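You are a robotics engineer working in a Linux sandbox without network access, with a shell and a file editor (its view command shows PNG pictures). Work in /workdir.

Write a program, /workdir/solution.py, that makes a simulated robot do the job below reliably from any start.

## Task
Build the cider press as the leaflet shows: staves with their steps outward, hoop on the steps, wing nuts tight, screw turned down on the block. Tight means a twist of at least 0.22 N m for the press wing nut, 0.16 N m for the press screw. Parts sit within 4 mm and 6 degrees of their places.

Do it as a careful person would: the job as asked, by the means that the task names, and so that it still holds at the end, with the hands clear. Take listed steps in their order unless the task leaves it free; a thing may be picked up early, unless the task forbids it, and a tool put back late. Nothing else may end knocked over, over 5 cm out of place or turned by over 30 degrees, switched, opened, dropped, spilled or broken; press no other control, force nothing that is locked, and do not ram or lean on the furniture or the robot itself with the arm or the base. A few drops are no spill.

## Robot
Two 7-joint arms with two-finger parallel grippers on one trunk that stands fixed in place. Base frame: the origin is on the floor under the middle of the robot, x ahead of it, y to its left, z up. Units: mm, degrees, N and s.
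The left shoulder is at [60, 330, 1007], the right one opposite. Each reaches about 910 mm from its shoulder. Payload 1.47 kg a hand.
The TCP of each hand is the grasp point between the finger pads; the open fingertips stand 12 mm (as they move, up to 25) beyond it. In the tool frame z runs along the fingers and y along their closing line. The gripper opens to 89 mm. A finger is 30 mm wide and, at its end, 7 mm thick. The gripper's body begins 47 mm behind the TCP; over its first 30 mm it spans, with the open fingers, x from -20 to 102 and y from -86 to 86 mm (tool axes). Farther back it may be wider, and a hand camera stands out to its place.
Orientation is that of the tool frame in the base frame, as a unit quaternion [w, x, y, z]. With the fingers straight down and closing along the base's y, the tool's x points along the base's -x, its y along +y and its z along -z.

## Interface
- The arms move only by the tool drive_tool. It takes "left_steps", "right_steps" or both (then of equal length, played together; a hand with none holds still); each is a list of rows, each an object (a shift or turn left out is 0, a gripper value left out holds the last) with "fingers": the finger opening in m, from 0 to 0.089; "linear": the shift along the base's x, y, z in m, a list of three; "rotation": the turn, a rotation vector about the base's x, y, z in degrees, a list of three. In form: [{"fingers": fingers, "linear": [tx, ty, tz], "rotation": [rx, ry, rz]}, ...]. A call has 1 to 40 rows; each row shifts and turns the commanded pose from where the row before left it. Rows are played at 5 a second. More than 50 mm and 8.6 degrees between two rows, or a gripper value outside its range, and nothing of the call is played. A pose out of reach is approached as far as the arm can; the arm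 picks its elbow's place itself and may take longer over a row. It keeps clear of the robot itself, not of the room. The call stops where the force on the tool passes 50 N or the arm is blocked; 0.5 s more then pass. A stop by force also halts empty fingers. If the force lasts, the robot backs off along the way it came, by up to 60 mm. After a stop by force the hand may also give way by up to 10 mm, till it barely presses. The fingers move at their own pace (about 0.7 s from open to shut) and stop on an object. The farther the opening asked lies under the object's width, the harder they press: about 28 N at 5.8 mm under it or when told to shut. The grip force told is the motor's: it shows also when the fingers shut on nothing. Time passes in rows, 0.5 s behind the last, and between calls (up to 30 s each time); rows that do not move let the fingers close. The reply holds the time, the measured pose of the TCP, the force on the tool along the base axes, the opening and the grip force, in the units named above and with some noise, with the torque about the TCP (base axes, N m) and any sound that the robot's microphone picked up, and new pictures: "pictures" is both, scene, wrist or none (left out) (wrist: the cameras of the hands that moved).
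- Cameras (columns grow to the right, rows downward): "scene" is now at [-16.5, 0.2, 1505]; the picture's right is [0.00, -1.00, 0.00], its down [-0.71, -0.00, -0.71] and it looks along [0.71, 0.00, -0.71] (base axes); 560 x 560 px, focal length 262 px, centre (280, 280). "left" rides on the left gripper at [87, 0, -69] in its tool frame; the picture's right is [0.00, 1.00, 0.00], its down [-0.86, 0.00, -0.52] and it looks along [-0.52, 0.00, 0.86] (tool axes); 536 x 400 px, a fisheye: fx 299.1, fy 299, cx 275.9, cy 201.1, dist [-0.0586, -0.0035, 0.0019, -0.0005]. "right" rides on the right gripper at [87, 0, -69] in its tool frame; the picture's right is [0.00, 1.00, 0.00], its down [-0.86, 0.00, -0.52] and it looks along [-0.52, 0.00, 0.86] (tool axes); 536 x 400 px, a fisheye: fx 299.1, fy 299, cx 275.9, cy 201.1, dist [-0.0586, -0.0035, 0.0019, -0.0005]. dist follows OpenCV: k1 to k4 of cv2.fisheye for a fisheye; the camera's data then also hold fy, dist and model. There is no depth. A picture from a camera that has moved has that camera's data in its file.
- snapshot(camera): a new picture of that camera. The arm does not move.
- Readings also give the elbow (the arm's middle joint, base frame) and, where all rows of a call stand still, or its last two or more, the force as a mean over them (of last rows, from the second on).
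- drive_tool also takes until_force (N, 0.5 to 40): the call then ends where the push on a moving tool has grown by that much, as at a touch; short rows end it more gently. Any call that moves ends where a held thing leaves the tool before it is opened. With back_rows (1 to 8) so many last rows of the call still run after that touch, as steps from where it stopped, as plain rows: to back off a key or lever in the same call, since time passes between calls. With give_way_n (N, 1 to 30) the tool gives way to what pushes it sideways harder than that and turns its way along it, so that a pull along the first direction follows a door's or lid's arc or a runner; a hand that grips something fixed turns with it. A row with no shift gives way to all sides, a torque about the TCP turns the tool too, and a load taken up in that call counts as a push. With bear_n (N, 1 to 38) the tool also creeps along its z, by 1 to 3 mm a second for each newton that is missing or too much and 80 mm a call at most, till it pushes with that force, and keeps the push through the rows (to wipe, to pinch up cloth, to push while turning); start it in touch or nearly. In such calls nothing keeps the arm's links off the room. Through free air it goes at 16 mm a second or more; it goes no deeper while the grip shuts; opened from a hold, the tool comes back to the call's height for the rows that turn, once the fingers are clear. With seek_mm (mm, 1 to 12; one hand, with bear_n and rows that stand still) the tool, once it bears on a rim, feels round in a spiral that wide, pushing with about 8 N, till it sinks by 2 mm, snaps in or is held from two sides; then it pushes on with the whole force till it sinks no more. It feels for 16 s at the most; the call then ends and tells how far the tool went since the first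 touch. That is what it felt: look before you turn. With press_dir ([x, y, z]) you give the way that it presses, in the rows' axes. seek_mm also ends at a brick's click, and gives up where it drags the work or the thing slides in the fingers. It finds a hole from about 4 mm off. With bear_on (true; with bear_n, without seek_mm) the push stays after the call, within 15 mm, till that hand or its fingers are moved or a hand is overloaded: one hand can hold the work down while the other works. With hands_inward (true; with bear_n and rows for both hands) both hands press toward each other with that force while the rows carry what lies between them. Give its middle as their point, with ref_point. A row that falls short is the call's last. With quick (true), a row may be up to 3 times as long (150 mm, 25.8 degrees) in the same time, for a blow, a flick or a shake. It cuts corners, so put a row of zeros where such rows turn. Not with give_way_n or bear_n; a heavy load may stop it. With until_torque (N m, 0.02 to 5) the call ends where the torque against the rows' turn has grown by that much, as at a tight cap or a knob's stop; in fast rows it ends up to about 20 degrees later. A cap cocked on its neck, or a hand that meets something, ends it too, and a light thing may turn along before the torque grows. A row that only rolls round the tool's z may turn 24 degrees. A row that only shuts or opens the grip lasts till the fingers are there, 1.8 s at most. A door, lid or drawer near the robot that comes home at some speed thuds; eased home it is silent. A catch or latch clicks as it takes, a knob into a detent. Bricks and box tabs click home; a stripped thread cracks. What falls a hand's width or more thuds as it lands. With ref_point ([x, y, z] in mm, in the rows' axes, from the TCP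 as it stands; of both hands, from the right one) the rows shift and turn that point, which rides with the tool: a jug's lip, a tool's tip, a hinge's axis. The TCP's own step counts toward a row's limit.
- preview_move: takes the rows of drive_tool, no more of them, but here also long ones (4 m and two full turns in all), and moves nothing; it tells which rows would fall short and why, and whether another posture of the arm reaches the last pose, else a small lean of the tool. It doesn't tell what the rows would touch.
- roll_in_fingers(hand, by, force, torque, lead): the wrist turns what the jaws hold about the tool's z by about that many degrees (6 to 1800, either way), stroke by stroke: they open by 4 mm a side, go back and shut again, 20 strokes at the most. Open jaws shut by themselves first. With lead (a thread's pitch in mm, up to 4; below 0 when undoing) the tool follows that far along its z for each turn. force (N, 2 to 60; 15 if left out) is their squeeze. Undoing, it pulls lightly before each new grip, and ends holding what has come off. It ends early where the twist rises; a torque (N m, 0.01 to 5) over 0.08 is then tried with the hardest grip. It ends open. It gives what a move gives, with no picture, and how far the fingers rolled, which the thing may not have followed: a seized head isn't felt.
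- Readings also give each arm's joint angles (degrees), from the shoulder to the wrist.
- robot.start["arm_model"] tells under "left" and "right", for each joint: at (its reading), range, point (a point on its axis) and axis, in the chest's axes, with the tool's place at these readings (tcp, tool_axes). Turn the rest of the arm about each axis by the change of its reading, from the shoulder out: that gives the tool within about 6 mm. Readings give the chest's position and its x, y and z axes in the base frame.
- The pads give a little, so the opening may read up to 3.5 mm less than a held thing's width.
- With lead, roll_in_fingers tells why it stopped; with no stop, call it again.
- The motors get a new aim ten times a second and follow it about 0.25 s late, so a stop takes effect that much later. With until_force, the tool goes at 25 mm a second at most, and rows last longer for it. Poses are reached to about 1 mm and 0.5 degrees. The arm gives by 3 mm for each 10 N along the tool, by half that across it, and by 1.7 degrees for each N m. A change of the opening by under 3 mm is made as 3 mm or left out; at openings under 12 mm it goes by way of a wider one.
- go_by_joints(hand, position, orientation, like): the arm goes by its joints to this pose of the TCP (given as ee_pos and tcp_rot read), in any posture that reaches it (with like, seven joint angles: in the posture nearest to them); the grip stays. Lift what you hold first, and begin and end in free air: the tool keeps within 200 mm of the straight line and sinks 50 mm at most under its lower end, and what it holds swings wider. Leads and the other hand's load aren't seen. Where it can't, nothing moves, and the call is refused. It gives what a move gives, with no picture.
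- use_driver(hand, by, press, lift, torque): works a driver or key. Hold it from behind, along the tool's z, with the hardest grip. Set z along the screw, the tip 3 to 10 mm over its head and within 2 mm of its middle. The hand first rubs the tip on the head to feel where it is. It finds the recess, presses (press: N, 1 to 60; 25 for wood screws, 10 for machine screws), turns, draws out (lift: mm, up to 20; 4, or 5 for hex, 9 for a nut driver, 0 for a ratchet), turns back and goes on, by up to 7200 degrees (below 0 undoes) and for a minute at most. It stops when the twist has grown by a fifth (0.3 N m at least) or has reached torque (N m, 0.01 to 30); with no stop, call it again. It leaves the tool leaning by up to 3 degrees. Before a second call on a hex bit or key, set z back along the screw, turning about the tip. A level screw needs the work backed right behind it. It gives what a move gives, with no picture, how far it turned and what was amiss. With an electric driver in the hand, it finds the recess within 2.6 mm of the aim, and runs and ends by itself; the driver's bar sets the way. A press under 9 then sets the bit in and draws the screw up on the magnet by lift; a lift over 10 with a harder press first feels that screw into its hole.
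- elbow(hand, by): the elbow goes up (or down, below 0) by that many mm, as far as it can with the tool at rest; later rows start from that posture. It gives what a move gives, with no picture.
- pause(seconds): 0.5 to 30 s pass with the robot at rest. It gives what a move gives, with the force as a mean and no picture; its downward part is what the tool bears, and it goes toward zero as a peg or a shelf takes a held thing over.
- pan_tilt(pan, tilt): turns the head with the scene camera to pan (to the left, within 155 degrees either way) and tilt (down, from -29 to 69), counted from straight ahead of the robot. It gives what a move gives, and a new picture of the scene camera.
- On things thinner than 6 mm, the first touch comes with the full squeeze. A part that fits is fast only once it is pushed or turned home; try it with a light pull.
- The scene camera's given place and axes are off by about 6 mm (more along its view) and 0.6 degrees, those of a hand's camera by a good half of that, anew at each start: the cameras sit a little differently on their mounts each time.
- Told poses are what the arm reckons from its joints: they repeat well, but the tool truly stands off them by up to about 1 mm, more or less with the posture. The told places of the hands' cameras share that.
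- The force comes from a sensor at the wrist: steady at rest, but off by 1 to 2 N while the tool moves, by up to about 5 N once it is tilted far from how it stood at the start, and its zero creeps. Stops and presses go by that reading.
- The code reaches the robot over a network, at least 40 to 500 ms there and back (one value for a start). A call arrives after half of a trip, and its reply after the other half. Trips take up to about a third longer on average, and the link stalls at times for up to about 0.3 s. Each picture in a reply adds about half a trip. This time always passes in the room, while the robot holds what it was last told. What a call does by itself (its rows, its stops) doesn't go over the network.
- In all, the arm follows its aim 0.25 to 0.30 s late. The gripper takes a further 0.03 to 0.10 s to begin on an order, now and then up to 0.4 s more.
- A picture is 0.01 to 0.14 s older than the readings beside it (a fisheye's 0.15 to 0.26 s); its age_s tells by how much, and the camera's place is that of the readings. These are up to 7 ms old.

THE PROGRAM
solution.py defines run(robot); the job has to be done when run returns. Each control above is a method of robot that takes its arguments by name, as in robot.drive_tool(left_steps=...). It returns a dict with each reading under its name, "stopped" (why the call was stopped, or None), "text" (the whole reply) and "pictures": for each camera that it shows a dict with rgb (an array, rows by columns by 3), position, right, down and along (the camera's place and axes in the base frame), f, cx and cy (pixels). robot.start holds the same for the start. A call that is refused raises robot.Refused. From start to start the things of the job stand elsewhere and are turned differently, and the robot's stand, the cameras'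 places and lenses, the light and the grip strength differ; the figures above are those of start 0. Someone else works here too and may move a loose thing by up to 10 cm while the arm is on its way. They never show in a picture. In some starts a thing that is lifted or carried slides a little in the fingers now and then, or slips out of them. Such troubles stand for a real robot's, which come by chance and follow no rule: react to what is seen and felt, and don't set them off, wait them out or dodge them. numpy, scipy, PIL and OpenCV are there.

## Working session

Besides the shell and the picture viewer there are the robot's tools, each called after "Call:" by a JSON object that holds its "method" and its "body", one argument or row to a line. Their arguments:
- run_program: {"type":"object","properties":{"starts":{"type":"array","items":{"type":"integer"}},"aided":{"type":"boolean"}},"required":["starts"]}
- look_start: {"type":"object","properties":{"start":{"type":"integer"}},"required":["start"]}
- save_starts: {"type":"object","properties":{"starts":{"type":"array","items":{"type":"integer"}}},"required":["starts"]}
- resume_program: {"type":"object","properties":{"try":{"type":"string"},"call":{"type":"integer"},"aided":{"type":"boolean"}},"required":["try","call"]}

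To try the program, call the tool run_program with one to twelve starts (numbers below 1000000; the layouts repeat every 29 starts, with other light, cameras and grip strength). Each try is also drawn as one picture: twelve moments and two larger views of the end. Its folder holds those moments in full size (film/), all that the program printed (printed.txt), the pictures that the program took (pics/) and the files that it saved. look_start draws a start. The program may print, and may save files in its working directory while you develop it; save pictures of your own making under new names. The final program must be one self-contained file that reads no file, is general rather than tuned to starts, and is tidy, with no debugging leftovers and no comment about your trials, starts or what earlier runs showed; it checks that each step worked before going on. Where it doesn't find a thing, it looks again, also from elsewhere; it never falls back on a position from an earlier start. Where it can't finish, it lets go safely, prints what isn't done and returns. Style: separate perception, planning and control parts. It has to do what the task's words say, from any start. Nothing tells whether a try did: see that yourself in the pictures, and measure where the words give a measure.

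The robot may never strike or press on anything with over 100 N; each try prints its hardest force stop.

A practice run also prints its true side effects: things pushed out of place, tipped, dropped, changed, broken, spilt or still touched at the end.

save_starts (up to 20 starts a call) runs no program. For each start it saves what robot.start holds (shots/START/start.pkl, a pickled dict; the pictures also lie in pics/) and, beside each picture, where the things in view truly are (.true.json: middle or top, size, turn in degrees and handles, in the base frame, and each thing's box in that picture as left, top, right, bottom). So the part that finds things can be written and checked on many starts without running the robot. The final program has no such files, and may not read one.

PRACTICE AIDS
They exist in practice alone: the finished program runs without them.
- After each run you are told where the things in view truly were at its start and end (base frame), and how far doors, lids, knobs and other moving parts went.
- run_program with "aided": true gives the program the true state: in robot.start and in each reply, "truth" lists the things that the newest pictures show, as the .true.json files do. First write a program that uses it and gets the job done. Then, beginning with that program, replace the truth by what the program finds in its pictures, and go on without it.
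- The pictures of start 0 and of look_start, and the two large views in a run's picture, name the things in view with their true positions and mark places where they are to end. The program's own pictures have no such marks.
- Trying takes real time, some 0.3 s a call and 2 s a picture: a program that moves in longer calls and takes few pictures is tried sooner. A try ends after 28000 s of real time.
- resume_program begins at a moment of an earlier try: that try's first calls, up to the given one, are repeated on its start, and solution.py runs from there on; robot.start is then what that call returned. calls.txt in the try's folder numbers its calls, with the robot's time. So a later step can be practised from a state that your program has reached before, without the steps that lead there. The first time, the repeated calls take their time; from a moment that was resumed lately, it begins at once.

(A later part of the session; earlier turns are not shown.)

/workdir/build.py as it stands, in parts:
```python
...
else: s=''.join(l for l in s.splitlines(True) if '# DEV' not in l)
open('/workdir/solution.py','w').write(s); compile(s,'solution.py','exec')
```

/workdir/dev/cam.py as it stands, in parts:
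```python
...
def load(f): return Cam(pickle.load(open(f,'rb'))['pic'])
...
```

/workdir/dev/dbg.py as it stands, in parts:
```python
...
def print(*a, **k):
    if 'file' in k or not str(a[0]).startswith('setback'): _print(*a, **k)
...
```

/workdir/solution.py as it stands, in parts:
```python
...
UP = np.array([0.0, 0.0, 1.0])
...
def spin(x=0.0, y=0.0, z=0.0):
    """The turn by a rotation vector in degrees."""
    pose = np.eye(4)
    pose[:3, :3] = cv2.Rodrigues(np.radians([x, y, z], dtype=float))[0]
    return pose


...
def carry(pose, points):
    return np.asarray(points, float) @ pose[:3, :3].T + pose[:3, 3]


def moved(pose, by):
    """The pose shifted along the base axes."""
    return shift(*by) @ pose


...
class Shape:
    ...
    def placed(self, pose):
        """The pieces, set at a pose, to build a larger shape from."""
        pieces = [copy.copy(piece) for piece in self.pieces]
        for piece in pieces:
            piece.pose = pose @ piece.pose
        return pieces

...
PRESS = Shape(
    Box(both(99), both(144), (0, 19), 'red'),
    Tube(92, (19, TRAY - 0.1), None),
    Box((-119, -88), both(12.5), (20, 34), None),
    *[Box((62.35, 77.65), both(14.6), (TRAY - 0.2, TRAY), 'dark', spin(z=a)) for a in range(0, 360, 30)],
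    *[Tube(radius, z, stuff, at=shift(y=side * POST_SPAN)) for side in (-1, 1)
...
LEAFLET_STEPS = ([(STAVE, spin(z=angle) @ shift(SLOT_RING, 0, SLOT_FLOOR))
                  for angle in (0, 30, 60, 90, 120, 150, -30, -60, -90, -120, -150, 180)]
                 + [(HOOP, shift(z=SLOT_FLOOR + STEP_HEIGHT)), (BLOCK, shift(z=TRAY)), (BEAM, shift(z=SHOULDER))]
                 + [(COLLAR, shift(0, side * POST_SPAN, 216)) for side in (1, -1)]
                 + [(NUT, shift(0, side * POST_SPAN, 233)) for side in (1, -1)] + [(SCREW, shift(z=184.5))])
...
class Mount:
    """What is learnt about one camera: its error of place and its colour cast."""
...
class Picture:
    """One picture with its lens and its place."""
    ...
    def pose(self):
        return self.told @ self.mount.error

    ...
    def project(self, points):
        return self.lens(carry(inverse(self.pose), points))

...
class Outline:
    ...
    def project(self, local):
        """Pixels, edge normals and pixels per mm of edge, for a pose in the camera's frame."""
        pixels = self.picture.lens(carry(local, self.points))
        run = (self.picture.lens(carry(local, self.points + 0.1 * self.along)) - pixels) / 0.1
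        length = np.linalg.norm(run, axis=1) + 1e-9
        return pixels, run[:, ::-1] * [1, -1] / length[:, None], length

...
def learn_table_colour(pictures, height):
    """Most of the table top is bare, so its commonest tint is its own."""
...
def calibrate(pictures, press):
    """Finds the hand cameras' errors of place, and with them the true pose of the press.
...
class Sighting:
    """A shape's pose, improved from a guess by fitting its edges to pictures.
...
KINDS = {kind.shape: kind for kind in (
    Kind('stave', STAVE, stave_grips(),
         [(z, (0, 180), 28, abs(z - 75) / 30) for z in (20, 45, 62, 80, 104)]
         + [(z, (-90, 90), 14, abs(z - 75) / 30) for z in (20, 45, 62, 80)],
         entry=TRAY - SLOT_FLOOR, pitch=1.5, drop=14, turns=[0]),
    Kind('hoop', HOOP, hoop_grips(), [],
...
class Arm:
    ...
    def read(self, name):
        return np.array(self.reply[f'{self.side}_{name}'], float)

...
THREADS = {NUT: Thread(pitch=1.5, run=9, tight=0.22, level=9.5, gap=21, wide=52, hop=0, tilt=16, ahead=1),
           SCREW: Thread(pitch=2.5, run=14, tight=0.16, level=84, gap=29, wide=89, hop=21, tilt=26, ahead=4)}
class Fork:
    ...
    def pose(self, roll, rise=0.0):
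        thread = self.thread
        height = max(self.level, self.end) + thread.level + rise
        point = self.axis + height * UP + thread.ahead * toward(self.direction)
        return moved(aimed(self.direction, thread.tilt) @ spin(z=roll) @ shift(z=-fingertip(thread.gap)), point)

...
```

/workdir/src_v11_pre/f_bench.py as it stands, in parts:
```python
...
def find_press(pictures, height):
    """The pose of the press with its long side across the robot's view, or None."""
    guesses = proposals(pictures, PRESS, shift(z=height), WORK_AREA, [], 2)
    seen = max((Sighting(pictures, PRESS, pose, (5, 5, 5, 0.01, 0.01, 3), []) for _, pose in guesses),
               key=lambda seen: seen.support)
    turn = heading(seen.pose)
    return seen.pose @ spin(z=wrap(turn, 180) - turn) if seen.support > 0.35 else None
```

Call:
{"method": "run_program", "body": {
  "starts": [20,21,22,23,24,25,26,27,28,37],
  "aided": false
}}

```text
start 20: the program ran to its end; ended at 2179 s after 1066 calls; force stops 0; side effects: none; picture: runs/035_start20/film.png
truly, at the start (base frame, mm): oak stave middle [560.0, 238.0, 806.0], turned -78.0 degrees; oak stave middle [606.0, 248.0, 806.0], turned -78.0 degrees; oak stave middle [651.0, 257.0, 806.0], turned -78.0 degrees; oak stave middle [571.0, 187.0, 806.0], turned -78.0 degrees; oak stave middle [616.0, 197.0, 806.0], turned -78.0 degrees; oak stave middle [661.0, 206.0, 806.0], turned -78.0 degrees; oak stave middle [567.0, -213.0, 806.0], turned -94.0 degrees; oak stave middle [613.0, -217.0, 806.0], turned -94.0 degrees; oak stave middle [658.0, -221.0, 806.0], turned -94.0 degrees; oak stave middle [563.0, -265.0, 806.0], turned -94.0 degrees; oak stave middle [608.0, -269.0, 806.0], turned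 -94.0 degrees; oak stave middle [654.0, -272.0, 806.0], turned -94.0 degrees; basket hoop middle [832.0, 302.0, 751.0], turned -115.0 degrees; pressing block middle [782.0, -221.0, 805.0], turned -90.0 degrees; crossbeam middle [563.0, -4.0, 753.0], turned -103.0 degrees; brass collar middle [574.0, 343.0, 744.0], turned -89.0 degrees
truly, at the end (base frame, mm): oak stave middle [806.0, -25.0, 820.0], turned 60.0 degrees; oak stave middle [684.0, -25.0, 820.0], turned -60.0 degrees; oak stave middle [745.0, -60.0, 820.0], turned 0.0 degrees; oak stave middle [815.0, 10.0, 820.0], turned 89.0 degrees; oak stave middle [710.0, -51.0, 820.0], turned -30.0 degrees; oak stave middle [780.0, 70.0, 820.0], turned 150.0 degrees; oak stave middle [806.0, 45.0, 820.0], turned 120.0 degrees; oak stave middle [684.0, 44.0, 820.0], turned -120.0 degrees; oak stave middle [745.0, 80.0, 820.0], turned 180.0 degrees; oak stave middle [675.0, 10.0, 820.0], turned -90.0 degrees; oak stave middle [780.0, -51.0, 820.0], turned 30.0 degrees; oak stave middle [710.0, 70.0, 820.0], turned -150.0 degrees; basket hoop middle [745.0, 10.0, 866.0], turned -90.0 degrees; pressing block middle [747.0, 10.0, 845.0], turned -107.0 degrees; crossbeam middle [746.0, 9.0, 943.0], turned -90.0 degrees; brass collar middle [746.0, 132.0, 960.0], turned -172.0 degrees
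the press is built

start 21: the program ran to its end; ended at 2104 s after 1117 calls; force stops 0; side effects: none; picture: runs/035_start21/film.png
truly, at the start (base frame, mm): oak stave middle [570.0, 291.0, 806.0], turned -98.0 degrees; oak stave middle [616.0, 284.0, 806.0], turned -98.0 degrees; oak stave middle [661.0, 277.0, 806.0], turned -98.0 degrees; oak stave middle [562.0, 239.0, 806.0], turned -98.0 degrees; oak stave middle [608.0, 233.0, 806.0], turned -98.0 degrees; oak stave middle [653.0, 226.0, 806.0], turned -98.0 degrees; oak stave middle [544.0, -209.0, 806.0], turned -89.0 degrees; oak stave middle [590.0, -208.0, 806.0], turned -89.0 degrees; oak stave middle [636.0, -208.0, 806.0], turned -89.0 degrees; oak stave middle [544.0, -261.0, 806.0], turned -89.0 degrees; oak stave middle [590.0, -260.0, 806.0], turned -89.0 degrees; oak stave middle [636.0, -260.0, 806.0], turned -89.0 degrees; basket hoop middle [787.0, 337.0, 751.0], turned -89.0 degrees; pressing block middle [766.0, -229.0, 805.0], turned -86.0 degrees; crossbeam middle [567.0, -17.0, 753.0], turned -83.0 degrees; brass collar middle [641.0, 431.0, 744.0], turned -110.0 degrees
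truly, at the end (base frame, mm): oak stave middle [806.0, -25.0, 820.0], turned 60.0 degrees; oak stave middle [745.0, -61.0, 820.0], turned 0.0 degrees; oak stave middle [745.0, 80.0, 820.0], turned 180.0 degrees; oak stave middle [815.0, 10.0, 820.0], turned 90.0 degrees; oak stave middle [684.0, 45.0, 820.0], turned -120.0 degrees; oak stave middle [780.0, 71.0, 820.0], turned 150.0 degrees; oak stave middle [805.0, 45.0, 820.0], turned 120.0 degrees; oak stave middle [710.0, -51.0, 820.0], turned -30.0 degrees; oak stave middle [710.0, 70.0, 820.0], turned -150.0 degrees; oak stave middle [675.0, 10.0, 820.0], turned -90.0 degrees; oak stave middle [684.0, -26.0, 820.0], turned -60.0 degrees; oak stave middle [780.0, -51.0, 820.0], turned 30.0 degrees; basket hoop middle [745.0, 10.0, 866.0], turned -90.0 degrees; pressing block middle [744.0, 10.0, 845.0], turned -59.0 degrees; crossbeam middle [745.0, 10.0, 943.0], turned -90.0 degrees; brass collar middle [746.0, 132.0, 960.0], turned -173.0 degrees
setback: the collar slipped out of the fingers
the press is built

start 22: the program ran to its end; ended at 2279 s after 1198 calls; force stops 0; side effects: none; picture: runs/035_start22/film.png
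truly, at the start (base frame, mm): oak stave middle [535.0, 294.0, 806.0], turned -90.0 degrees; oak stave middle [581.0, 294.0, 806.0], turned -90.0 degrees; oak stave middle [627.0, 294.0, 806.0], turned -90.0 degrees; oak stave middle [535.0, 242.0, 806.0], turned -90.0 degrees; oak stave middle [581.0, 242.0, 806.0], turned -90.0 degrees; oak stave middle [627.0, 242.0, 806.0], turned -90.0 degrees; oak stave middle [571.0, -176.0, 806.0], turned -97.0 degrees; oak stave middle [617.0, -181.0, 806.0], turned -97.0 degrees; oak stave middle [663.0, -186.0, 806.0], turned -97.0 degrees; oak stave middle [565.0, -227.0, 806.0], turned -97.0 degrees; oak stave middle [611.0, -233.0, 806.0], turned -97.0 degrees; oak stave middle [657.0, -238.0, 806.0], turned -97.0 degrees; basket hoop middle [774.0, 313.0, 751.0], turned -80.0 degrees; pressing block middle [849.0, -210.0, 805.0], turned -75.0 degrees; crossbeam middle [542.0, 25.0, 753.0], turned -97.0 degrees; brass collar middle [592.0, 388.0, 744.0], turned -121.0 degrees
truly, at the end (base frame, mm): oak stave middle [806.0, -25.0, 820.0], turned 60.0 degrees; oak stave middle [685.0, -25.0, 820.0], turned -60.0 degrees; oak stave middle [745.0, -60.0, 820.0], turned 0.0 degrees; oak stave middle [815.0, 9.0, 820.0], turned 90.0 degrees; oak stave middle [710.0, -51.0, 820.0], turned -30.0 degrees; oak stave middle [780.0, 70.0, 820.0], turned 150.0 degrees; oak stave middle [806.0, 45.0, 820.0], turned 120.0 degrees; oak stave middle [684.0, 44.0, 820.0], turned -120.0 degrees; oak stave middle [745.0, 80.0, 820.0], turned 180.0 degrees; oak stave middle [675.0, 9.0, 820.0], turned -90.0 degrees; oak stave middle [780.0, -51.0, 820.0], turned 30.0 degrees; oak stave middle [711.0, 70.0, 820.0], turned -150.0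 degrees; basket hoop middle [744.0, 10.0, 866.0], turned -90.0 degrees; pressing block middle [746.0, 9.0, 845.0], turned -77.0 degrees; crossbeam middle [745.0, 9.0, 943.0], turned -90.0 degrees; brass collar middle [745.0, 132.0, 960.0], turned 143.0 degrees
setback: the hoop is no longer where it was
the press is built

start 23: the program ran to its end; ended at 2501 s after 1239 calls; force stops 0; side effects: none; picture: runs/035_start23/film.png
truly, at the start (base frame, mm): oak stave middle [578.0, 289.0, 806.0], turned -95.0 degrees; oak stave middle [624.0, 285.0, 806.0], turned -95.0 degrees; oak stave middle [670.0, 281.0, 806.0], turned -95.0 degrees; oak stave middle [574.0, 237.0, 806.0], turned -95.0 degrees; oak stave middle [619.0, 233.0, 806.0], turned -95.0 degrees; oak stave middle [665.0, 229.0, 806.0], turned -95.0 degrees; oak stave middle [596.0, -224.0, 806.0], turned -88.0 degrees; oak stave middle [642.0, -223.0, 806.0], turned -88.0 degrees; oak stave middle [688.0, -222.0, 806.0], turned -88.0 degrees; oak stave middle [598.0, -276.0, 806.0], turned -88.0 degrees; oak stave middle [644.0, -275.0, 806.0], turned -88.0 degrees; oak stave middle [690.0, -273.0, 806.0], turned -88.0 degrees; basket hoop middle [788.0, 329.0, 751.0], turned -90.0 degrees; pressing block middle [811.0, -236.0, 805.0], turned -79.0 degrees; crossbeam middle [575.0, 33.0, 753.0], turned -95.0 degrees; brass collar middle [523.0, 395.0, 744.0], turned -82.0 degrees
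truly, at the end (base frame, mm): oak stave middle [806.0, -26.0, 820.0], turned 60.0 degrees; oak stave middle [710.0, -51.0, 820.0], turned -31.0 degrees; oak stave middle [745.0, 79.0, 820.0], turned -180.0 degrees; oak stave middle [815.0, 9.0, 820.0], turned 90.0 degrees; oak stave middle [745.0, -60.0, 820.0], turned 0.0 degrees; oak stave middle [780.0, 71.0, 820.0], turned 150.0 degrees; oak stave middle [684.0, -25.0, 820.0], turned -60.0 degrees; oak stave middle [710.0, 70.0, 820.0], turned -150.0 degrees; oak stave middle [806.0, 45.0, 820.0], turned 120.0 degrees; oak stave middle [675.0, 10.0, 820.0], turned -90.0 degrees; oak stave middle [780.0, -51.0, 820.0], turned 30.0 degrees; oak stave middle [684.0, 45.0, 820.0], turned -120.0 degrees; basket hoop middle [744.0, 9.0, 866.0], turned -90.0 degrees; pressing block middle [745.0, 10.0, 845.0], turned -50.0 degrees; crossbeam middle [746.0, 10.0, 943.0], turned -90.0 degrees; brass collar middle [746.0, 131.0, 960.0], turned -97.0 degrees
setback: the crossbeam slipped out of the fingers
setback: the crossbeam slipped out of the fingers
the press is built

start 24: the program ran to its end; ended at 2043 s after 1051 calls; force stops 0; side effects: none; picture: runs/035_start24/film.png
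truly, at the start (base frame, mm): oak stave middle [546.0, 262.0, 806.0], turned -83.0 degrees; oak stave middle [592.0, 268.0, 806.0], turned -83.0 degrees; oak stave middle [637.0, 273.0, 806.0], turned -83.0 degrees; oak stave middle [552.0, 210.0, 806.0], turned -83.0 degrees; oak stave middle [598.0, 216.0, 806.0], turned -83.0 degrees; oak stave middle [644.0, 221.0, 806.0], turned -83.0 degrees; oak stave middle [551.0, -222.0, 806.0], turned -83.0 degrees; oak stave middle [596.0, -217.0, 806.0], turned -83.0 degrees; oak stave middle [642.0, -211.0, 806.0], turned -83.0 degrees; oak stave middle [557.0, -274.0, 806.0], turned -83.0 degrees; oak stave middle [603.0, -268.0, 806.0], turned -83.0 degrees; oak stave middle [648.0, -263.0, 806.0], turned -83.0 degrees; basket hoop middle [845.0, 335.0, 751.0], turned -90.0 degrees; pressing block middle [809.0, -229.0, 805.0], turned -95.0 degrees; crossbeam middle [576.0, -16.0, 753.0], turned -94.0 degrees; brass collar middle [546.0, -354.0, 744.0], turned -72.0 degrees
truly, at the end (base frame, mm): oak stave middle [806.0, -25.0, 820.0], turned 60.0 degrees; oak stave middle [684.0, -26.0, 820.0], turned -60.0 degrees; oak stave middle [745.0, -60.0, 820.0], turned 0.0 degrees; oak stave middle [815.0, 9.0, 820.0], turned 91.0 degrees; oak stave middle [710.0, -51.0, 820.0], turned -30.0 degrees; oak stave middle [780.0, 70.0, 820.0], turned 150.0 degrees; oak stave middle [805.0, 44.0, 820.0], turned 121.0 degrees; oak stave middle [684.0, 44.0, 820.0], turned -120.0 degrees; oak stave middle [745.0, 80.0, 820.0], turned -180.0 degrees; oak stave middle [675.0, 10.0, 820.0], turned -90.0 degrees; oak stave middle [780.0, -51.0, 820.0], turned 30.0 degrees; oak stave middle [710.0, 71.0, 820.0], turned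 -150.0 degrees; basket hoop middle [744.0, 8.0, 866.0], turned -89.0 degrees; pressing block middle [745.0, 11.0, 845.0], turned -65.0 degrees; crossbeam middle [746.0, 10.0, 943.0], turned -90.0 degrees; brass collar middle [745.0, 131.0, 960.0], turned 160.0 degrees
the press is built

start 25: the program ran to its end; ended at 2276 s after 1237 calls; force stops 0; side effects: none; picture: runs/035_start25/film.png
truly, at the start (base frame, mm): oak stave middle [573.0, 273.0, 806.0], turned -91.0 degrees; oak stave middle [619.0, 272.0, 806.0], turned -91.0 degrees; oak stave middle [665.0, 272.0, 806.0], turned -91.0 degrees; oak stave middle [572.0, 221.0, 806.0], turned -91.0 degrees; oak stave middle [618.0, 220.0, 806.0], turned -91.0 degrees; oak stave middle [664.0, 220.0, 806.0], turned -91.0 degrees; oak stave middle [572.0, -206.0, 806.0], turned -94.0 degrees; oak stave middle [618.0, -208.0, 806.0], turned -94.0 degrees; oak stave middle [664.0, -211.0, 806.0], turned -94.0 degrees; oak stave middle [569.0, -257.0, 806.0], turned -94.0 degrees; oak stave middle [614.0, -260.0, 806.0], turned -94.0 degrees; oak stave middle [660.0, -263.0, 806.0], turned -94.0 degrees; basket hoop middle [782.0, 306.0, 751.0], turned -89.0 degrees; pressing block middle [926.0, -192.0, 805.0], turned -117.0 degrees; crossbeam middle [583.0, 2.0, 753.0], turned -80.0 degrees; brass collar middle [543.0, 347.0, 744.0], turned -71.0 degrees
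truly, at the end (base frame, mm): oak stave middle [806.0, -25.0, 820.0], turned 60.0 degrees; oak stave middle [710.0, -51.0, 820.0], turned -30.0 degrees; oak stave middle [711.0, 70.0, 820.0], turned -150.0 degrees; oak stave middle [815.0, 10.0, 820.0], turned 90.0 degrees; oak stave middle [745.0, -60.0, 820.0], turned 0.0 degrees; oak stave middle [780.0, 70.0, 820.0], turned 150.0 degrees; oak stave middle [806.0, 45.0, 820.0], turned 120.0 degrees; oak stave middle [780.0, -51.0, 820.0], turned 30.0 degrees; oak stave middle [745.0, 79.0, 820.0], turned 180.0 degrees; oak stave middle [685.0, -25.0, 820.0], turned -60.0 degrees; oak stave middle [675.0, 10.0, 820.0], turned -90.0 degrees; oak stave middle [684.0, 44.0, 820.0], turned -120.0 degrees; basket hoop middle [744.0, 10.0, 866.0], turned -90.0 degrees; pressing block middle [744.0, 10.0, 845.0], turned -117.0 degrees; crossbeam middle [745.0, 9.0, 943.0], turned -90.0 degrees; brass collar middle [745.0, 131.0, 960.0], turned -127.0 degrees
setback: the fingers missed the hoop
the press is built

start 26: the program ran to its end; ended at 2082 s after 1059 calls; force stops 0; side effects: none; picture: runs/035_start26/film.png
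truly, at the start (base frame, mm): oak stave middle [564.0, 275.0, 806.0], turned -90.0 degrees; oak stave middle [610.0, 275.0, 806.0], turned -90.0 degrees; oak stave middle [656.0, 275.0, 806.0], turned -90.0 degrees; oak stave middle [564.0, 223.0, 806.0], turned -90.0 degrees; oak stave middle [610.0, 223.0, 806.0], turned -90.0 degrees; oak stave middle [656.0, 223.0, 806.0], turned -90.0 degrees; oak stave middle [594.0, -217.0, 806.0], turned -83.0 degrees; oak stave middle [640.0, -212.0, 806.0], turned -83.0 degrees; oak stave middle [685.0, -206.0, 806.0], turned -83.0 degrees; oak stave middle [600.0, -269.0, 806.0], turned -83.0 degrees; oak stave middle [646.0, -263.0, 806.0], turned -83.0 degrees; oak stave middle [692.0, -258.0, 806.0], turned -83.0 degrees; basket hoop middle [847.0, 324.0, 751.0], turned -96.0 degrees; pressing block middle [795.0, -235.0, 805.0], turned -90.0 degrees; crossbeam middle [595.0, -12.0, 753.0], turned -92.0 degrees; brass collar middle [552.0, 340.0, 744.0], turned -99.0 degrees
truly, at the end (base frame, mm): oak stave middle [806.0, 45.0, 820.0], turned 120.0 degrees; oak stave middle [806.0, -25.0, 820.0], turned 60.0 degrees; oak stave middle [745.0, -61.0, 820.0], turned 0.0 degrees; oak stave middle [815.0, 9.0, 820.0], turned 89.0 degrees; oak stave middle [710.0, -51.0, 820.0], turned -30.0 degrees; oak stave middle [780.0, 70.0, 820.0], turned 150.0 degrees; oak stave middle [684.0, -25.0, 820.0], turned -60.0 degrees; oak stave middle [710.0, 71.0, 820.0], turned -150.0 degrees; oak stave middle [746.0, 79.0, 820.0], turned 180.0 degrees; oak stave middle [675.0, 10.0, 820.0], turned -90.0 degrees; oak stave middle [780.0, -51.0, 820.0], turned 30.0 degrees; oak stave middle [685.0, 44.0, 820.0], turned -120.0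 degrees; basket hoop middle [744.0, 10.0, 866.0], turned -90.0 degrees; pressing block middle [746.0, 10.0, 845.0], turned -47.0 degrees; crossbeam middle [745.0, 10.0, 943.0], turned -90.0 degrees; brass collar middle [746.0, 131.0, 960.0], turned -173.0 degrees
the press is built

start 27: the program ran to its end; ended at 2794 s after 1315 calls; force stops 0; side effects: none; picture: runs/035_start27/film.png
truly, at the start (base frame, mm): oak stave middle [569.0, 301.0, 806.0], turned -88.0 degrees; oak stave middle [615.0, 302.0, 806.0], turned -88.0 degrees; oak stave middle [661.0, 303.0, 806.0], turned -88.0 degrees; oak stave middle [571.0, 249.0, 806.0], turned -88.0 degrees; oak stave middle [617.0, 250.0, 806.0], turned -88.0 degrees; oak stave middle [663.0, 251.0, 806.0], turned -88.0 degrees; oak stave middle [594.0, -227.0, 806.0], turned -80.0 degrees; oak stave middle [639.0, -218.0, 806.0], turned -80.0 degrees; oak stave middle [684.0, -210.0, 806.0], turned -80.0 degrees; oak stave middle [603.0, -278.0, 806.0], turned -80.0 degrees; oak stave middle [648.0, -270.0, 806.0], turned -80.0 degrees; oak stave middle [693.0, -261.0, 806.0], turned -80.0 degrees; basket hoop middle [804.0, 301.0, 751.0], turned -79.0 degrees; pressing block middle [816.0, -223.0, 805.0], turned -93.0 degrees; crossbeam middle [571.0, -19.0, 753.0], turned -87.0 degrees; brass collar middle [634.0, 435.0, 744.0], turned -88.0 degrees
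truly, at the end (base frame, mm): oak stave middle [806.0, 45.0, 820.0], turned 120.0 degrees; oak stave middle [675.0, 11.0, 820.0], turned -90.0 degrees; oak stave middle [806.0, -25.0, 820.0], turned 59.0 degrees; oak stave middle [816.0, 10.0, 820.0], turned 90.0 degrees; oak stave middle [745.0, -60.0, 820.0], turned 0.0 degrees; oak stave middle [780.0, 71.0, 820.0], turned 150.0 degrees; oak stave middle [710.0, -50.0, 820.0], turned -30.0 degrees; oak stave middle [684.0, 45.0, 820.0], turned -120.0 degrees; oak stave middle [745.0, 80.0, 820.0], turned -180.0 degrees; oak stave middle [684.0, -25.0, 820.0], turned -60.0 degrees; oak stave middle [780.0, -51.0, 820.0], turned 30.0 degrees; oak stave middle [709.0, 71.0, 820.0], turned -150.0 degrees; basket hoop middle [745.0, 9.0, 866.0], turned -90.0 degrees; pressing block middle [745.0, 11.0, 845.0], turned -66.0 degrees; crossbeam middle [746.0, 10.0, 943.0], turned -90.0 degrees; brass collar middle [746.0, 132.0, 960.0], turned -126.0 degrees
setback: the stave slipped out of the fingers
setback: the stave slipped out of the fingers
setback: the wing nut slipped out of the fingers
the press is built

start 28: the program ran to its end; ended at 1997 s after 1026 calls; force stops 0; side effects: none; picture: runs/035_start28/film.png
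truly, at the start (base frame, mm): oak stave middle [551.0, 287.0, 806.0], turned -96.0 degrees; oak stave middle [597.0, 282.0, 806.0], turned -96.0 degrees; oak stave middle [643.0, 278.0, 806.0], turned -96.0 degrees; oak stave middle [546.0, 235.0, 806.0], turned -96.0 degrees; oak stave middle [592.0, 230.0, 806.0], turned -96.0 degrees; oak stave middle [638.0, 226.0, 806.0], turned -96.0 degrees; oak stave middle [584.0, -229.0, 806.0], turned -81.0 degrees; oak stave middle [630.0, -222.0, 806.0], turned -81.0 degrees; oak stave middle [675.0, -215.0, 806.0], turned -81.0 degrees; oak stave middle [592.0, -281.0, 806.0], turned -81.0 degrees; oak stave middle [638.0, -274.0, 806.0], turned -81.0 degrees; oak stave middle [683.0, -267.0, 806.0], turned -81.0 degrees; basket hoop middle [778.0, 332.0, 751.0], turned -82.0 degrees; pressing block middle [795.0, -214.0, 805.0], turned -86.0 degrees; crossbeam middle [561.0, -7.0, 753.0], turned -88.0 degrees; brass collar middle [595.0, 410.0, 744.0], turned -114.0 degrees
truly, at the end (base frame, mm): oak stave middle [806.0, 44.0, 820.0], turned 120.0 degrees; oak stave middle [710.0, -51.0, 820.0], turned -30.0 degrees; oak stave middle [745.0, -60.0, 820.0], turned 0.0 degrees; oak stave middle [816.0, 10.0, 820.0], turned 90.0 degrees; oak stave middle [806.0, -25.0, 820.0], turned 60.0 degrees; oak stave middle [780.0, 70.0, 820.0], turned 150.0 degrees; oak stave middle [685.0, -26.0, 820.0], turned -60.0 degrees; oak stave middle [684.0, 45.0, 820.0], turned -120.0 degrees; oak stave middle [745.0, 79.0, 820.0], turned -180.0 degrees; oak stave middle [675.0, 10.0, 820.0], turned -90.0 degrees; oak stave middle [780.0, -51.0, 820.0], turned 30.0 degrees; oak stave middle [710.0, 70.0, 820.0], turned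 -150.0 degrees; basket hoop middle [744.0, 10.0, 866.0], turned -90.0 degrees; pressing block middle [745.0, 11.0, 845.0], turned -56.0 degrees; crossbeam middle [745.0, 10.0, 943.0], turned -90.0 degrees; brass collar middle [746.0, 131.0, 960.0], turned 171.0 degrees
the press is built

start 37: the program ran to its end; ended at 2172 s after 1132 calls; force stops 0; side effects: none; picture: runs/035_start37/film.png
truly, at the start (base frame, mm): oak stave middle [535.0, 281.0, 806.0], turned -88.0 degrees; oak stave middle [581.0, 282.0, 806.0], turned -88.0 degrees; oak stave middle [627.0, 284.0, 806.0], turned -88.0 degrees; oak stave middle [537.0, 229.0, 806.0], turned -88.0 degrees; oak stave middle [583.0, 230.0, 806.0], turned -88.0 degrees; oak stave middle [629.0, 232.0, 806.0], turned -88.0 degrees; oak stave middle [545.0, -207.0, 806.0], turned -80.0 degrees; oak stave middle [591.0, -199.0, 806.0], turned -80.0 degrees; oak stave middle [636.0, -191.0, 806.0], turned -80.0 degrees; oak stave middle [554.0, -259.0, 806.0], turned -80.0 degrees; oak stave middle [600.0, -250.0, 806.0], turned -80.0 degrees; oak stave middle [645.0, -242.0, 806.0], turned -80.0 degrees; basket hoop middle [922.0, 297.0, 751.0], turned -87.0 degrees; pressing block middle [788.0, -242.0, 805.0], turned -88.0 degrees; crossbeam middle [603.0, 2.0, 753.0], turned -87.0 degrees; brass collar middle [585.0, 408.0, 744.0], turned -66.0 degrees
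truly, at the end (base frame, mm): oak stave middle [805.0, -25.0, 820.0], turned 60.0 degrees; oak stave middle [685.0, -25.0, 820.0], turned -60.0 degrees; oak stave middle [745.0, -61.0, 820.0], turned 0.0 degrees; oak stave middle [815.0, 9.0, 820.0], turned 90.0 degrees; oak stave middle [710.0, -50.0, 820.0], turned -30.0 degrees; oak stave middle [780.0, 69.0, 820.0], turned 151.0 degrees; oak stave middle [806.0, 45.0, 820.0], turned 121.0 degrees; oak stave middle [684.0, 45.0, 820.0], turned -121.0 degrees; oak stave middle [745.0, 79.0, 820.0], turned -180.0 degrees; oak stave middle [675.0, 10.0, 820.0], turned -90.0 degrees; oak stave middle [780.0, -51.0, 820.0], turned 30.0 degrees; oak stave middle [710.0, 71.0, 820.0], turned -150.0 degrees; basket hoop middle [744.0, 8.0, 866.0], turned -89.0 degrees; pressing block middle [745.0, 11.0, 845.0], turned -64.0 degrees; crossbeam middle [745.0, 10.0, 943.0], turned -90.0 degrees; brass collar middle [746.0, 132.0, 960.0], turned -82.0 degrees
setback: the block is no longer where it was
the press is built
```

```bash
cd /workdir; cmp solution.py solution_v11.py && echo same; ls runs/035_start20 runs/035_start20/film; ls runs/035_start20/pics | tail -5; ls runs/035_start20/pics | wc -l; tail -3 dev/watch.log; grep -c ended dev/watch.log; pgrep -af dev/watch.sh
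```

```text
same
runs/035_start20:
calls.txt
film
film.png
pics
printed.txt
solution.py

runs/035_start20/film:
00_0s.png
01_53s.png
02_123s.png
03_223s.png
04_347s.png
05_479s.png
06_765s.png
07_1015s.png
08_1250s.png
09_1543s.png
10_1802s.png
11_2179s.png
956_right.png
964_right.json
964_right.png
968_right.json
968_right.png
330tail: cannot open 'dev/watch.log' for reading: No such file or directory
grep: dev/watch.log: No such file or directory
```

View /workdir/runs/035_start20/film.png

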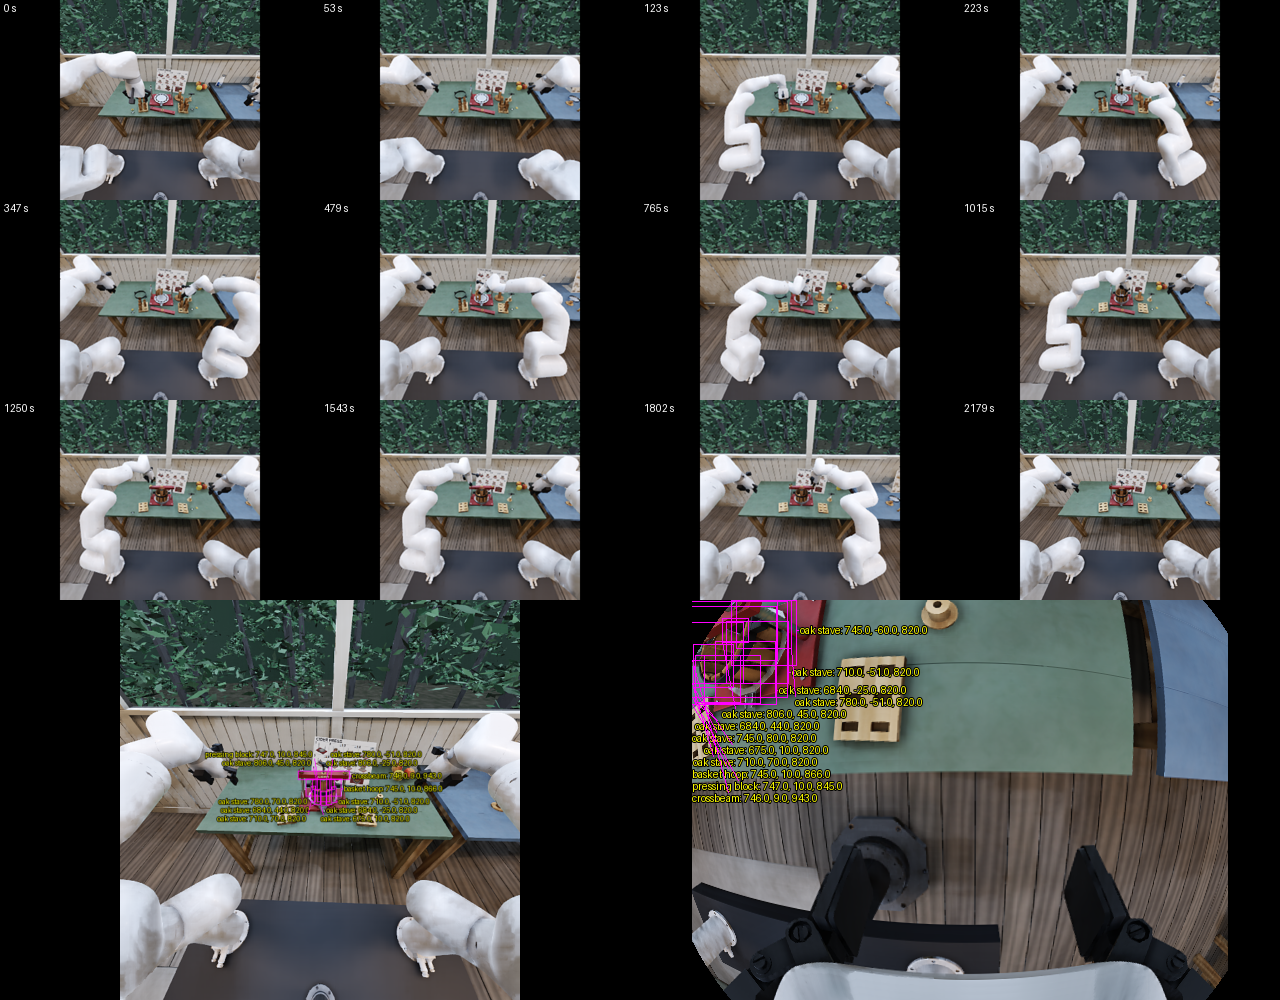

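```bash
cd /workdir; for s in 20 21 27; do ls runs/035_start$s/pics/*.png | xargs -n1 basename | sort -n | tail -14 | tr '\n' ' '; echo; done; cat runs/035_start20/pics/968_right.json | head -c 700; echo; cat dev/hp.py; cat dev/mont.py
```

```text
968_right.png 1084_right.png 1089_right.png 1092_right.png 1095_right.png 1098_right.png 1101_right.png 1104_right.png 1111_left.png 1114_left.png 1117_left.png 1120_left.png 1123_left.png 1126_left.png 
1022_right.png 1135_right.png 1139_right.png 1142_right.png 1145_right.png 1148_right.png 1151_right.png 1155_right.png 1162_left.png 1165_left.png 1168_left.png 1171_left.png 1174_left.png 1177_left.png 
1219_right.png 1338_right.png 1342_right.png 1345_right.png 1348_right.png 1351_right.png 1354_right.png 1357_right.png 1364_left.png 1368_left.png 1371_left.png 1374_left.png 1377_left.png 1380_left.png 
{"position": [786.4, 15.4, 1168.6], "right": [0.2978, -0.952, -0.0702], "down": [-0.9478, -0.3037, 0.0976], "along": [-0.1143, 0.0375, -0.9928], "f": 299.1, "cx": 275.9, "cy": 201.1, "fy": 299.0, "dist": [-0.0586, -0.0035, 0.0019, -0.0005], "model": "fisheye", "age_s": 0.198}
# pictures of a run, by call number
exec(open('/workdir/dev/rc.py').read())
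import os,re
class Run:
    def __init__(s,run):
        s.dir='/workdir/runs/'+run; s.log=open(s.dir+'/log.txt').read().split('\n')
        s.states={int(f[-8:-4]):f for f in sorted(glob.glob(s.dir+'/state*.pkl'))}
        s.mounts={}
        for h,m in ld(s.states[min(s.states)])['mounts'].items(): s.mounts[h]=Mount(); vars(s.mounts[h]).update(m)
        s.files=sorted([f for f in os.listdir(s.dir+'/pics') if f.endswith('png') and not f.startswith('000')],key=lambda f:int(f.split('_')[0]))
    def bench(s,n): return unpack(ld(s.states[max(k for k in s.states if k<=n)])['bench'])
    def step(s,k): return [int(l.split()[0]) for l in s.log if f'== step {k} ' in l]
    def pic(s,f,opening=89):
        d=json.load(open(s.dir+'/pics/'+f[:-4]+'.json')); d['rgb']=cv2.imread(s.dir+'/pics/'+f)[:,:,::-1]
        p=Picture(d,s.mounts[f.split('_')[1][:-4]],opening); p.raw=d['rgb']; p.name=f; return p
def show(p,shape,pose,blockers=(),scale=3,maxs=600):
    o=Outline(p,shape,pose,p.hand()+list(blockers)); L=inverse(p.pose)@pose
    if len(o.points)>3: o.match(L,2)
    return draw([(o,L)],scale,12,maxs)
import sys
from PIL import Image
# mont.py out cols scale files...   (hand pictures are turned upright with flag r:)
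out,cols,sc=sys.argv[1],int(sys.argv[2]),float(sys.argv[3])
ims=[]
for f in sys.argv[4:]:
    crop=None
    if '@' in f: f,c=f.split('@'); crop=tuple(map(int,c.split(',')))
    rot=f.startswith('r:'); f=f[2:] if rot else f
    m=Image.open(f).convert('RGB')
    if crop: m=m.crop(crop)
    if rot: m=m.rotate(180)
    ims.append(m.resize((int(m.width*sc),int(m.height*sc)),Image.BICUBIC))
w=max(m.width for m in ims);h=max(m.height for m in ims)
W=Image.new('RGB',(w*cols,h*((len(ims)+cols-1)//cols)))
for i,m in enumerate(ims): W.paste(m,((i%cols)*w,(i//cols)*h))
W.save(out)
```

```bash
cd /workdir; cat src/i_lookout.py; sed -n 1,60p src/d_calibrate.py
```

```text
# ======================================================================================
# Control: looking round
# ======================================================================================

TABLE_HEIGHT = 740.0        # roughly; the pictures give it exactly
TALLEST_PART = 140.0
SUPPLIES = [LEAFLET, FULL_RACK, FULL_RACK, HOOP, BLOCK, BEAM, COLLAR, COLLAR, NUT, NUT, FULL_STAND]

# Views of the left hand as (point, distance, direction, tilt); those of the right are their mirror images.
TABLE_VIEWS = [((640, 400, 0), 390, 10, 31), ((850, 330, 0), 390, 0, 42), ((590, 60, 0), 390, -30, 31)]
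PRESS_VIEWS = [((0, -10, TRAY), 345, 15, 60), ((0, -10, TRAY), 340, -25, 45), ((0, -10, TRAY), 380, -60, 55)]


class Lookout:
    """Moves the hands' cameras about and keeps the bench up to date."""

    def __init__(self, rig):
        self.rig = rig

    def poses(self, arm, views, origin, scatter):
        """The tool's poses for a list of views; with a scatter they differ from time to time."""
        for point, distance, direction, tilt in views:
            x, y, turn = self.rig.dice.uniform(-1, 1, 3) * scatter
            target = origin + np.multiply(point, (1, arm.sign, 1)) + (x, y, 0)
            yield view_of(target, distance, arm.sign * direction + turn / 2, tilt)

    def sweep(self, scatter):
        """Pictures from both hands, which stay high over a table of which nothing is known yet."""
        pictures = []
        for arm in self.rig.arms.values():
            arm.go_home()
            arm.set_fingers(FULL_OPENING)
        for arm in self.rig.arms.values():
            for pose in self.poses(arm, TABLE_VIEWS, TABLE_HEIGHT * UP, scatter):
                arm.slide(pose, 45)
                pictures.append(arm.look())
            arm.slide(arm.home, 45)
        return pictures

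    def survey(self, scatter):
        """Finds the press, calibrates the hands' cameras on it and finds the parts."""
        pictures = self.sweep(scatter)
        learn_table_colour(pictures, TABLE_HEIGHT)
        press = find_press(pictures, TABLE_HEIGHT)
        if press is None:
            raise Trouble('the press was not found')
        self.rig.bench = Bench(press, [])
        self.rig.bench.height += TALLEST_PART
        try:
            pictures += self.visit([(side, pose) for side, arm in self.rig.arms.items()
                                    for pose in self.poses(arm, PRESS_VIEWS, press[:3, 3], scatter)])
        finally:
            self.rig.park()
        press = calibrate(pictures, press)
        if press is None:
            raise Trouble('the cameras could not be calibrated')
        bench = self.rig.bench = Bench(press, SUPPLIES)
        bench.take_stock(pictures, bench.lost)
        bench.palettes = learn_palettes(bench.charts(pictures))

    def visit(self, views):
        """Pictures from those of the (side, pose) views that can be reached."""
        pictures = []
        for side, pose in sorted(views, key=lambda view: self.rig.arms[view[0]].is_home):
            arm = self.rig.arms[side]
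            if self.rig.bench.room(whole_hand(round(FULL_OPENING)), pose) > 15 and strain(side, pose) < np.inf:
                with contextlib.suppress(NoWay):
                    self.rig.go(arm, pose, FULL_OPENING)
                    pictures.append(arm.look())
        if not pictures:
            raise Trouble('no view could be reached')
        return pictures

    def look_round(self, scatter):
        bench = self.rig.bench
        rounds = (TABLE_VIEWS, bench.height * UP), (PRESS_VIEWS, bench.press.pose[:3, 3])
        return self.visit([(side, pose) for side, arm in self.rig.arms.items() for views, origin in rounds
                           for pose in self.poses(arm, views, origin, scatter)])

    def seek(self, group, pictures, hunches):
        """Has a close look at the places where a lost part may lie, and tells whether it was found."""
        bench, shape = self.rig.bench, group[0].shape
        for hunch in hunches:
            middle, close = carry(hunch, shape.middle), []
            with contextlib.suppress(Trouble):
                close = self.visit(close_views(bench, middle, 170 + shape.size, self.rig.dice.uniform(-15, 15)))
            wide = sorted(pictures, key=lambda picture: np.linalg.norm(picture.project(middle) - picture.centre))
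            seen = bench.pin_down(close + wide[:max(0, 4 - len(close))], shape, hunch)
            if seen:
                bench.restore(group, seen.pose)
                return True
        return False

    def review(self, scatter):
        """Looks the whole table over, follows what has moved and searches for what is lost."""
        bench, pictures = self.rig.bench, self.look_round(scatter)
        for thing in [thing for thing in bench.things[1:] if thing.shape not in PARTS]:
            bench.check(pictures, bench.group(thing))
        bench.take_stock(pictures, [group for group in bench.lost if group[0].shape not in PARTS])
        for thing in [thing for thing in bench.things if thing.shape in PARTS]:
            bench.check(pictures, [thing])
        for thing in [thing for thing in bench.things if thing.doubtful or thing in bench.strays()]:
            bench.lose([thing])
        for group in [group for group in bench.lost if group[0].shape in PARTS]:
            if not (bench.on_press(group[0]) and self.seek(group, pictures, [group[0].pose])):
                self.seek(group, pictures, bench.hunches(pictures, group[0])[:3])


def learn_table_colour(pictures, height):
    """Most of the table top is bare, so its commonest tint is its own."""
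    spots = np.array([[x, y, height] for x in np.arange(*WORK_AREA[0], 8) for y in np.arange(*WORK_AREA[1], 8)])
    for mount in {id(p.mount): p.mount for p in pictures}.values():
        views = [(p, p.project(spots)) for p in pictures if p.mount is mount]
        tints = [sample(p.tints(), pixels[None])[0] for p, pixels in views]
        seen = [p.shows(pixels) & (sample(p.free(), pixels[None])[0] > 0.5) for p, pixels in views]
        weight = np.concatenate([(1 / np.maximum(sum(seen), 1))[shown] for shown in seen])
        tints = np.vstack([tint[shown] for tint, shown in zip(tints, seen)])
        near = np.linalg.norm(tints[::len(tints) // 200, None, :2] - tints[:, :2], axis=-1) < 0.06
        mount.table = np.median(tints[near[(near @ weight).argmax()]], axis=0)


def small_move(x):
    return shift(*x[:3]) @ spin(*x[3:6])


def trace(picture, shape, pose, blockers, spread, reach):
    """Lays a shape's outline on its edges in one picture; gives the fit, the outline and the pose that it shows."""
    outline, back = Outline(picture, shape, pose, blockers), inverse(picture.pose)
    fit = Fit([outline], lambda x: [back @ nudged(pose, x)], np.repeat(spread, 3)).search(reach).settle()
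    return fit, outline, nudged(pose, fit.x)


def trace_fingers(pictures):
    """The same for the fingers in all pictures of one camera; being so near, they may seem far off their place."""
    steady, shape = pictures[0].steadied(*pictures[1:]), fingers(pictures[0].opening)
    starts = list(itertools.product((-5, 0, 5), (-5, 0, 5), range(-18, 19, 6))) @ steady.told[:3, :3].T
    _, _, pose = max((trace(steady, shape, moved(steady.tool, start), [], (2.5, 0.05), 24) for start in starts),
                     key=lambda traced: traced[0].support)
    return [trace(picture, shape, picture.tool @ inverse(steady.tool) @ pose, [], (0.7, 0.3), 6)
            for picture in pictures]


def calibrate(pictures, press):
    """Finds the hand cameras' errors of place, and with them the true pose of the press.

    Each picture shows the press, which stands still, and the fingers, which ride with the camera.
    """
    mounts = list({id(p.mount): p.mount for p in pictures}.values())
    on_press, on_hand = [], []
    for mount in mounts:
        own = [picture for picture in pictures if picture.mount is mount]
        for group, traces in ((on_press, [trace(p, PRESS, press, p.hand(), (4, 0.4), 28) for p in own]),
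                              (on_hand, trace_fingers(own))):
            good = [outline for fit, outline, _ in traces if fit.support > 0.55 and fit.count > 60]
            if len(good) < 2:
                return None
            group += good

    def unpack(x):
        errors = {id(m): small_move(x[4 + 6 * k:]) for k, m in enumerate(mounts)}
        return nudged(press, np.r_[x[:3], 0, 0, x[3]]), errors, x[4 + 6 * len(mounts):].reshape(-1, 3)

    def place(x):
        pose, errors, wobble = unpack(x)
        return ([inverse(moved(o.picture.told, w) @ errors[id(o.picture.mount)]) @ pose
                 for o, w in zip(on_press, wobble)]
```

```bash
cd /workdir; cat > dev/v35.py <<'EOF'
import sys,os,json,cv2,numpy as np
exec(open('/workdir/solution.py').read())
tiles=[]
for s in sys.argv[2:]:
    d=f'/workdir/runs/{sys.argv[1]}_start{s}/pics/'
    fs=sorted([f for f in os.listdir(d) if f.endswith('png') and not f.startswith('000') and 'scene' not in f],key=lambda f:int(f.split('_')[0]))
    mounts={h:Mount() for h in ('left','right')}
    def pic(f):
        j=json.load(open(d+f[:-4]+'.json')); j['rgb']=cv2.imread(d+f)[:,:,::-1]
        p=Picture(j,mounts[f.split('_')[1][:-4]],88.9); p.raw=j['rgb']; return p
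    first=[pic(f) for f in fs[:12]]
    learn_table_colour(first[:6],740); press=calibrate(first,find_press(first[:6],740))
    last=[pic(f) for f in fs[-12:]]
    last=sorted(last,key=lambda p:np.linalg.norm(p.pose[:3,3]-carry(press,np.array([0,0,200.]))))[:8]
    places=[(sh,press@pl) for sh,pl in LEAFLET_STEPS]
    out=[]
    for k in (15,16,17,18,19):
        sh,pl=places[k]; run=THREADS[sh].run if sh in THREADS else 0
        bl=[(PRESS,press)]+[(a,b) for i,(a,b) in enumerate(places[:17]) if i!=k and i>=14]
        best=max((Sighting(last,sh,moved(pl,-z*UP)@spin(z=t),(1,1,2,0.5,0.5,6),[pc for a,b in bl for pc in a.placed(b)])
              for z in np.linspace(0,run,4 if run else 1) for t in (range(0,180,20) if run else [0])),key=lambda q:q.quality)
        e=best.pose[:3,3]-pl[:3,3]+run*UP
        out.append(f'{KINDS[sh].name} off {np.round(e,1)} q{best.quality:.2f}')
    print(s,' | '.join(out),flush=True)
    mid=carry(press,np.array([0,0,205.]))
    p=max(last,key=lambda p:-abs(p.pose[2,2])-np.linalg.norm(p.project(mid)-p.centre)/600)
    im=p.raw[::-1,::-1]
    tiles.append(cv2.putText(np.ascontiguousarray(im[70:400,60:476,::-1]),s,(5,22),0,0.8,(0,255,255),2))
while len(tiles)%3: tiles.append(0*tiles[0])
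cv2.imwrite(f'/workdir/end_{sys.argv[1]}_{sys.argv[2]}.png',np.vstack([np.hstack(tiles[i:i+3]) for i in range(0,len(tiles),3)]))
EOF
grep -n "def blockers" -A8 src/f_bench.py; (timeout 500 python3 dev/v35.py 035 20 21 22 23 24 > /tmp/a.txt 2>&1 & timeout 500 python3 dev/v35.py 035 25 26 27 28 37 > /tmp/b.txt 2>&1; wait); cat /tmp/a.txt /tmp/b.txt
```

```text
88:    def blockers(self, *skip):
89-        return [(thing.shape, thing.pose) for thing in self.things if thing not in skip]
90-
91-    def around(self, point, reach, skip=()):
92-        return [thing for thing in self.things
93-                if thing not in skip and np.linalg.norm(thing.middle - point) < reach + thing.shape.size]
94-
95-    def apart(self, points, skip, far):
96-        """How far the points stay from the things, or `far` if that is less."""
Traceback (most recent call last):
  File "/workdir/dev/v35.py", line 14, in <module>
    last=sorted(last,key=lambda p:np.linalg.norm(p.pose[:3,3]-carry(press,np.array([0,0,200.]))))[:8]
         ~~~~~~^^^^^^^^^^^^^^^^^^^^^^^^^^^^^^^^^^^^^^^^^^^^^^^^^^^^^^^^^^^^^^^^^^^^^^^^^^^^^^^^^^
  File "/workdir/dev/v35.py", line 14, in <lambda>
    last=sorted(last,key=lambda p:np.linalg.norm(p.pose[:3,3]-carry(press,np.array([0,0,200.]))))[:8]
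                                                              ~~~~~^^^^^^^^^^^^^^^^^^^^^^^^^^^^
  File "<string>", line 46, in carry
TypeError: 'NoneType' object is not subscriptable
Traceback (most recent call last):
  File "/workdir/dev/v35.py", line 14, in <module>
    last=sorted(last,key=lambda p:np.linalg.norm(p.pose[:3,3]-carry(press,np.array([0,0,200.]))))[:8]
         ~~~~~~^^^^^^^^^^^^^^^^^^^^^^^^^^^^^^^^^^^^^^^^^^^^^^^^^^^^^^^^^^^^^^^^^^^^^^^^^^^^^^^^^^
  File "/workdir/dev/v35.py", line 14, in <lambda>
    last=sorted(last,key=lambda p:np.linalg.norm(p.pose[:3,3]-carry(press,np.array([0,0,200.]))))[:8]
                                                              ~~~~~^^^^^^^^^^^^^^^^^^^^^^^^^^^^
  File "<string>", line 46, in carry
TypeError: 'NoneType' object is not subscriptable
```

```bash
cd /workdir; grep -n "class Mount" -A60 src/c_camera.py | head -90; ls runs/035_start20/pics/*.png | xargs -n1 basename | sort -n | head -20 | tr '\n' ' '
```

```text
11:class Mount:
12-    """What is learnt about one camera: its error of place and its colour cast."""
13-
14-    def __init__(self):
15-        self.told = np.eye(4)       # the camera in the tool frame, as the robot tells it
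16-        self.error = np.eye(4)      # the true camera in the frame of the told one
17-        self.table = None           # the table's tints
18-
19-
20-class Picture:
21-    """One picture with its lens and its place."""
22-
23-    def __init__(self, data, mount, opening=None):
24-        self.light = cv2.GaussianBlur((np.asarray(data['rgb'], np.float32) / 255) ** GAMMA, (0, 0), 0.6)
25-        self.lights = [self.light]
26-        self.mount, self.opening = mount, opening
27-        self.told = shift(*data['position'])
28-        axes = np.column_stack([data['right'], data['down'], data['along']])
29-        self.told[:3, :3] = Rotation.from_matrix(axes).as_matrix()
30-        self.focal = np.array([data['f'], data.get('fy', data['f'])])
31-        self.centre = np.array([data['cx'], data['cy']])
32-        self.fisheye = data.get('dist') if data.get('model') == 'fisheye' else None
33-        self.size = np.array(self.light.shape[1::-1])
34-        self._colours = None
35-
36-    @property
37-    def pose(self):
38-        return self.told @ self.mount.error
39-
40-    @property
41-    def tool(self):
42-        return self.told @ inverse(self.mount.told)
43-
44-    def steadied(self, *others):
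45-        """The picture with only those edges that others have at the same pixels: what rides with the hand."""
46-        picture = copy.copy(self)
47-        picture.lights = [self.light] + [other.light for other in others]
48-        return picture
49-
50-    def lens(self, points):
51-        """Pixels of points that are given in the camera's frame."""
52-        if self.fisheye is None:
53-            return points[..., :2] / np.maximum(points[..., 2:], 1) * self.focal + self.centre
54-        off = np.hypot(points[..., 0], points[..., 1]) + 1e-9
55-        angle = np.minimum(np.arctan2(off, points[..., 2]), 1.5)
56-        bent = angle * np.polyval([*self.fisheye[::-1], 1], angle ** 2)
57-        return points[..., :2] * (bent / off)[..., None] * self.focal + self.centre
58-
59-    def project(self, points):
60-        return self.lens(carry(inverse(self.pose), points))
61-
62-    def rays(self, pixels):
63-        """Unit rays through pixels, in the camera's frame."""
64-        flat = (pixels - self.centre) / self.focal
65-        bent = np.linalg.norm(flat, axis=-1, keepdims=True) + 1e-9
66-        angle = np.arctan(bent) if self.fisheye is None else bent
67-        for _ in range(0 if self.fisheye is None else 6):
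68-            angle = bent / np.polyval([*self.fisheye[::-1], 1], angle ** 2)
69-        return np.concatenate([flat / bent * np.sin(angle), np.cos(angle)], -1)
70-
71-    def shows(self, pixels, border=4):
000_left.png 000_right.png 000_scene.png 007_left.png 010_left.png 012_left.png 016_right.png 019_right.png 021_right.png 027_left.png 030_left.png 034_left.png 042_right.png 045_right.png 049_right.png 060_left.png 066_left.png 068_left.png 074_left.png 076_left.png 
```

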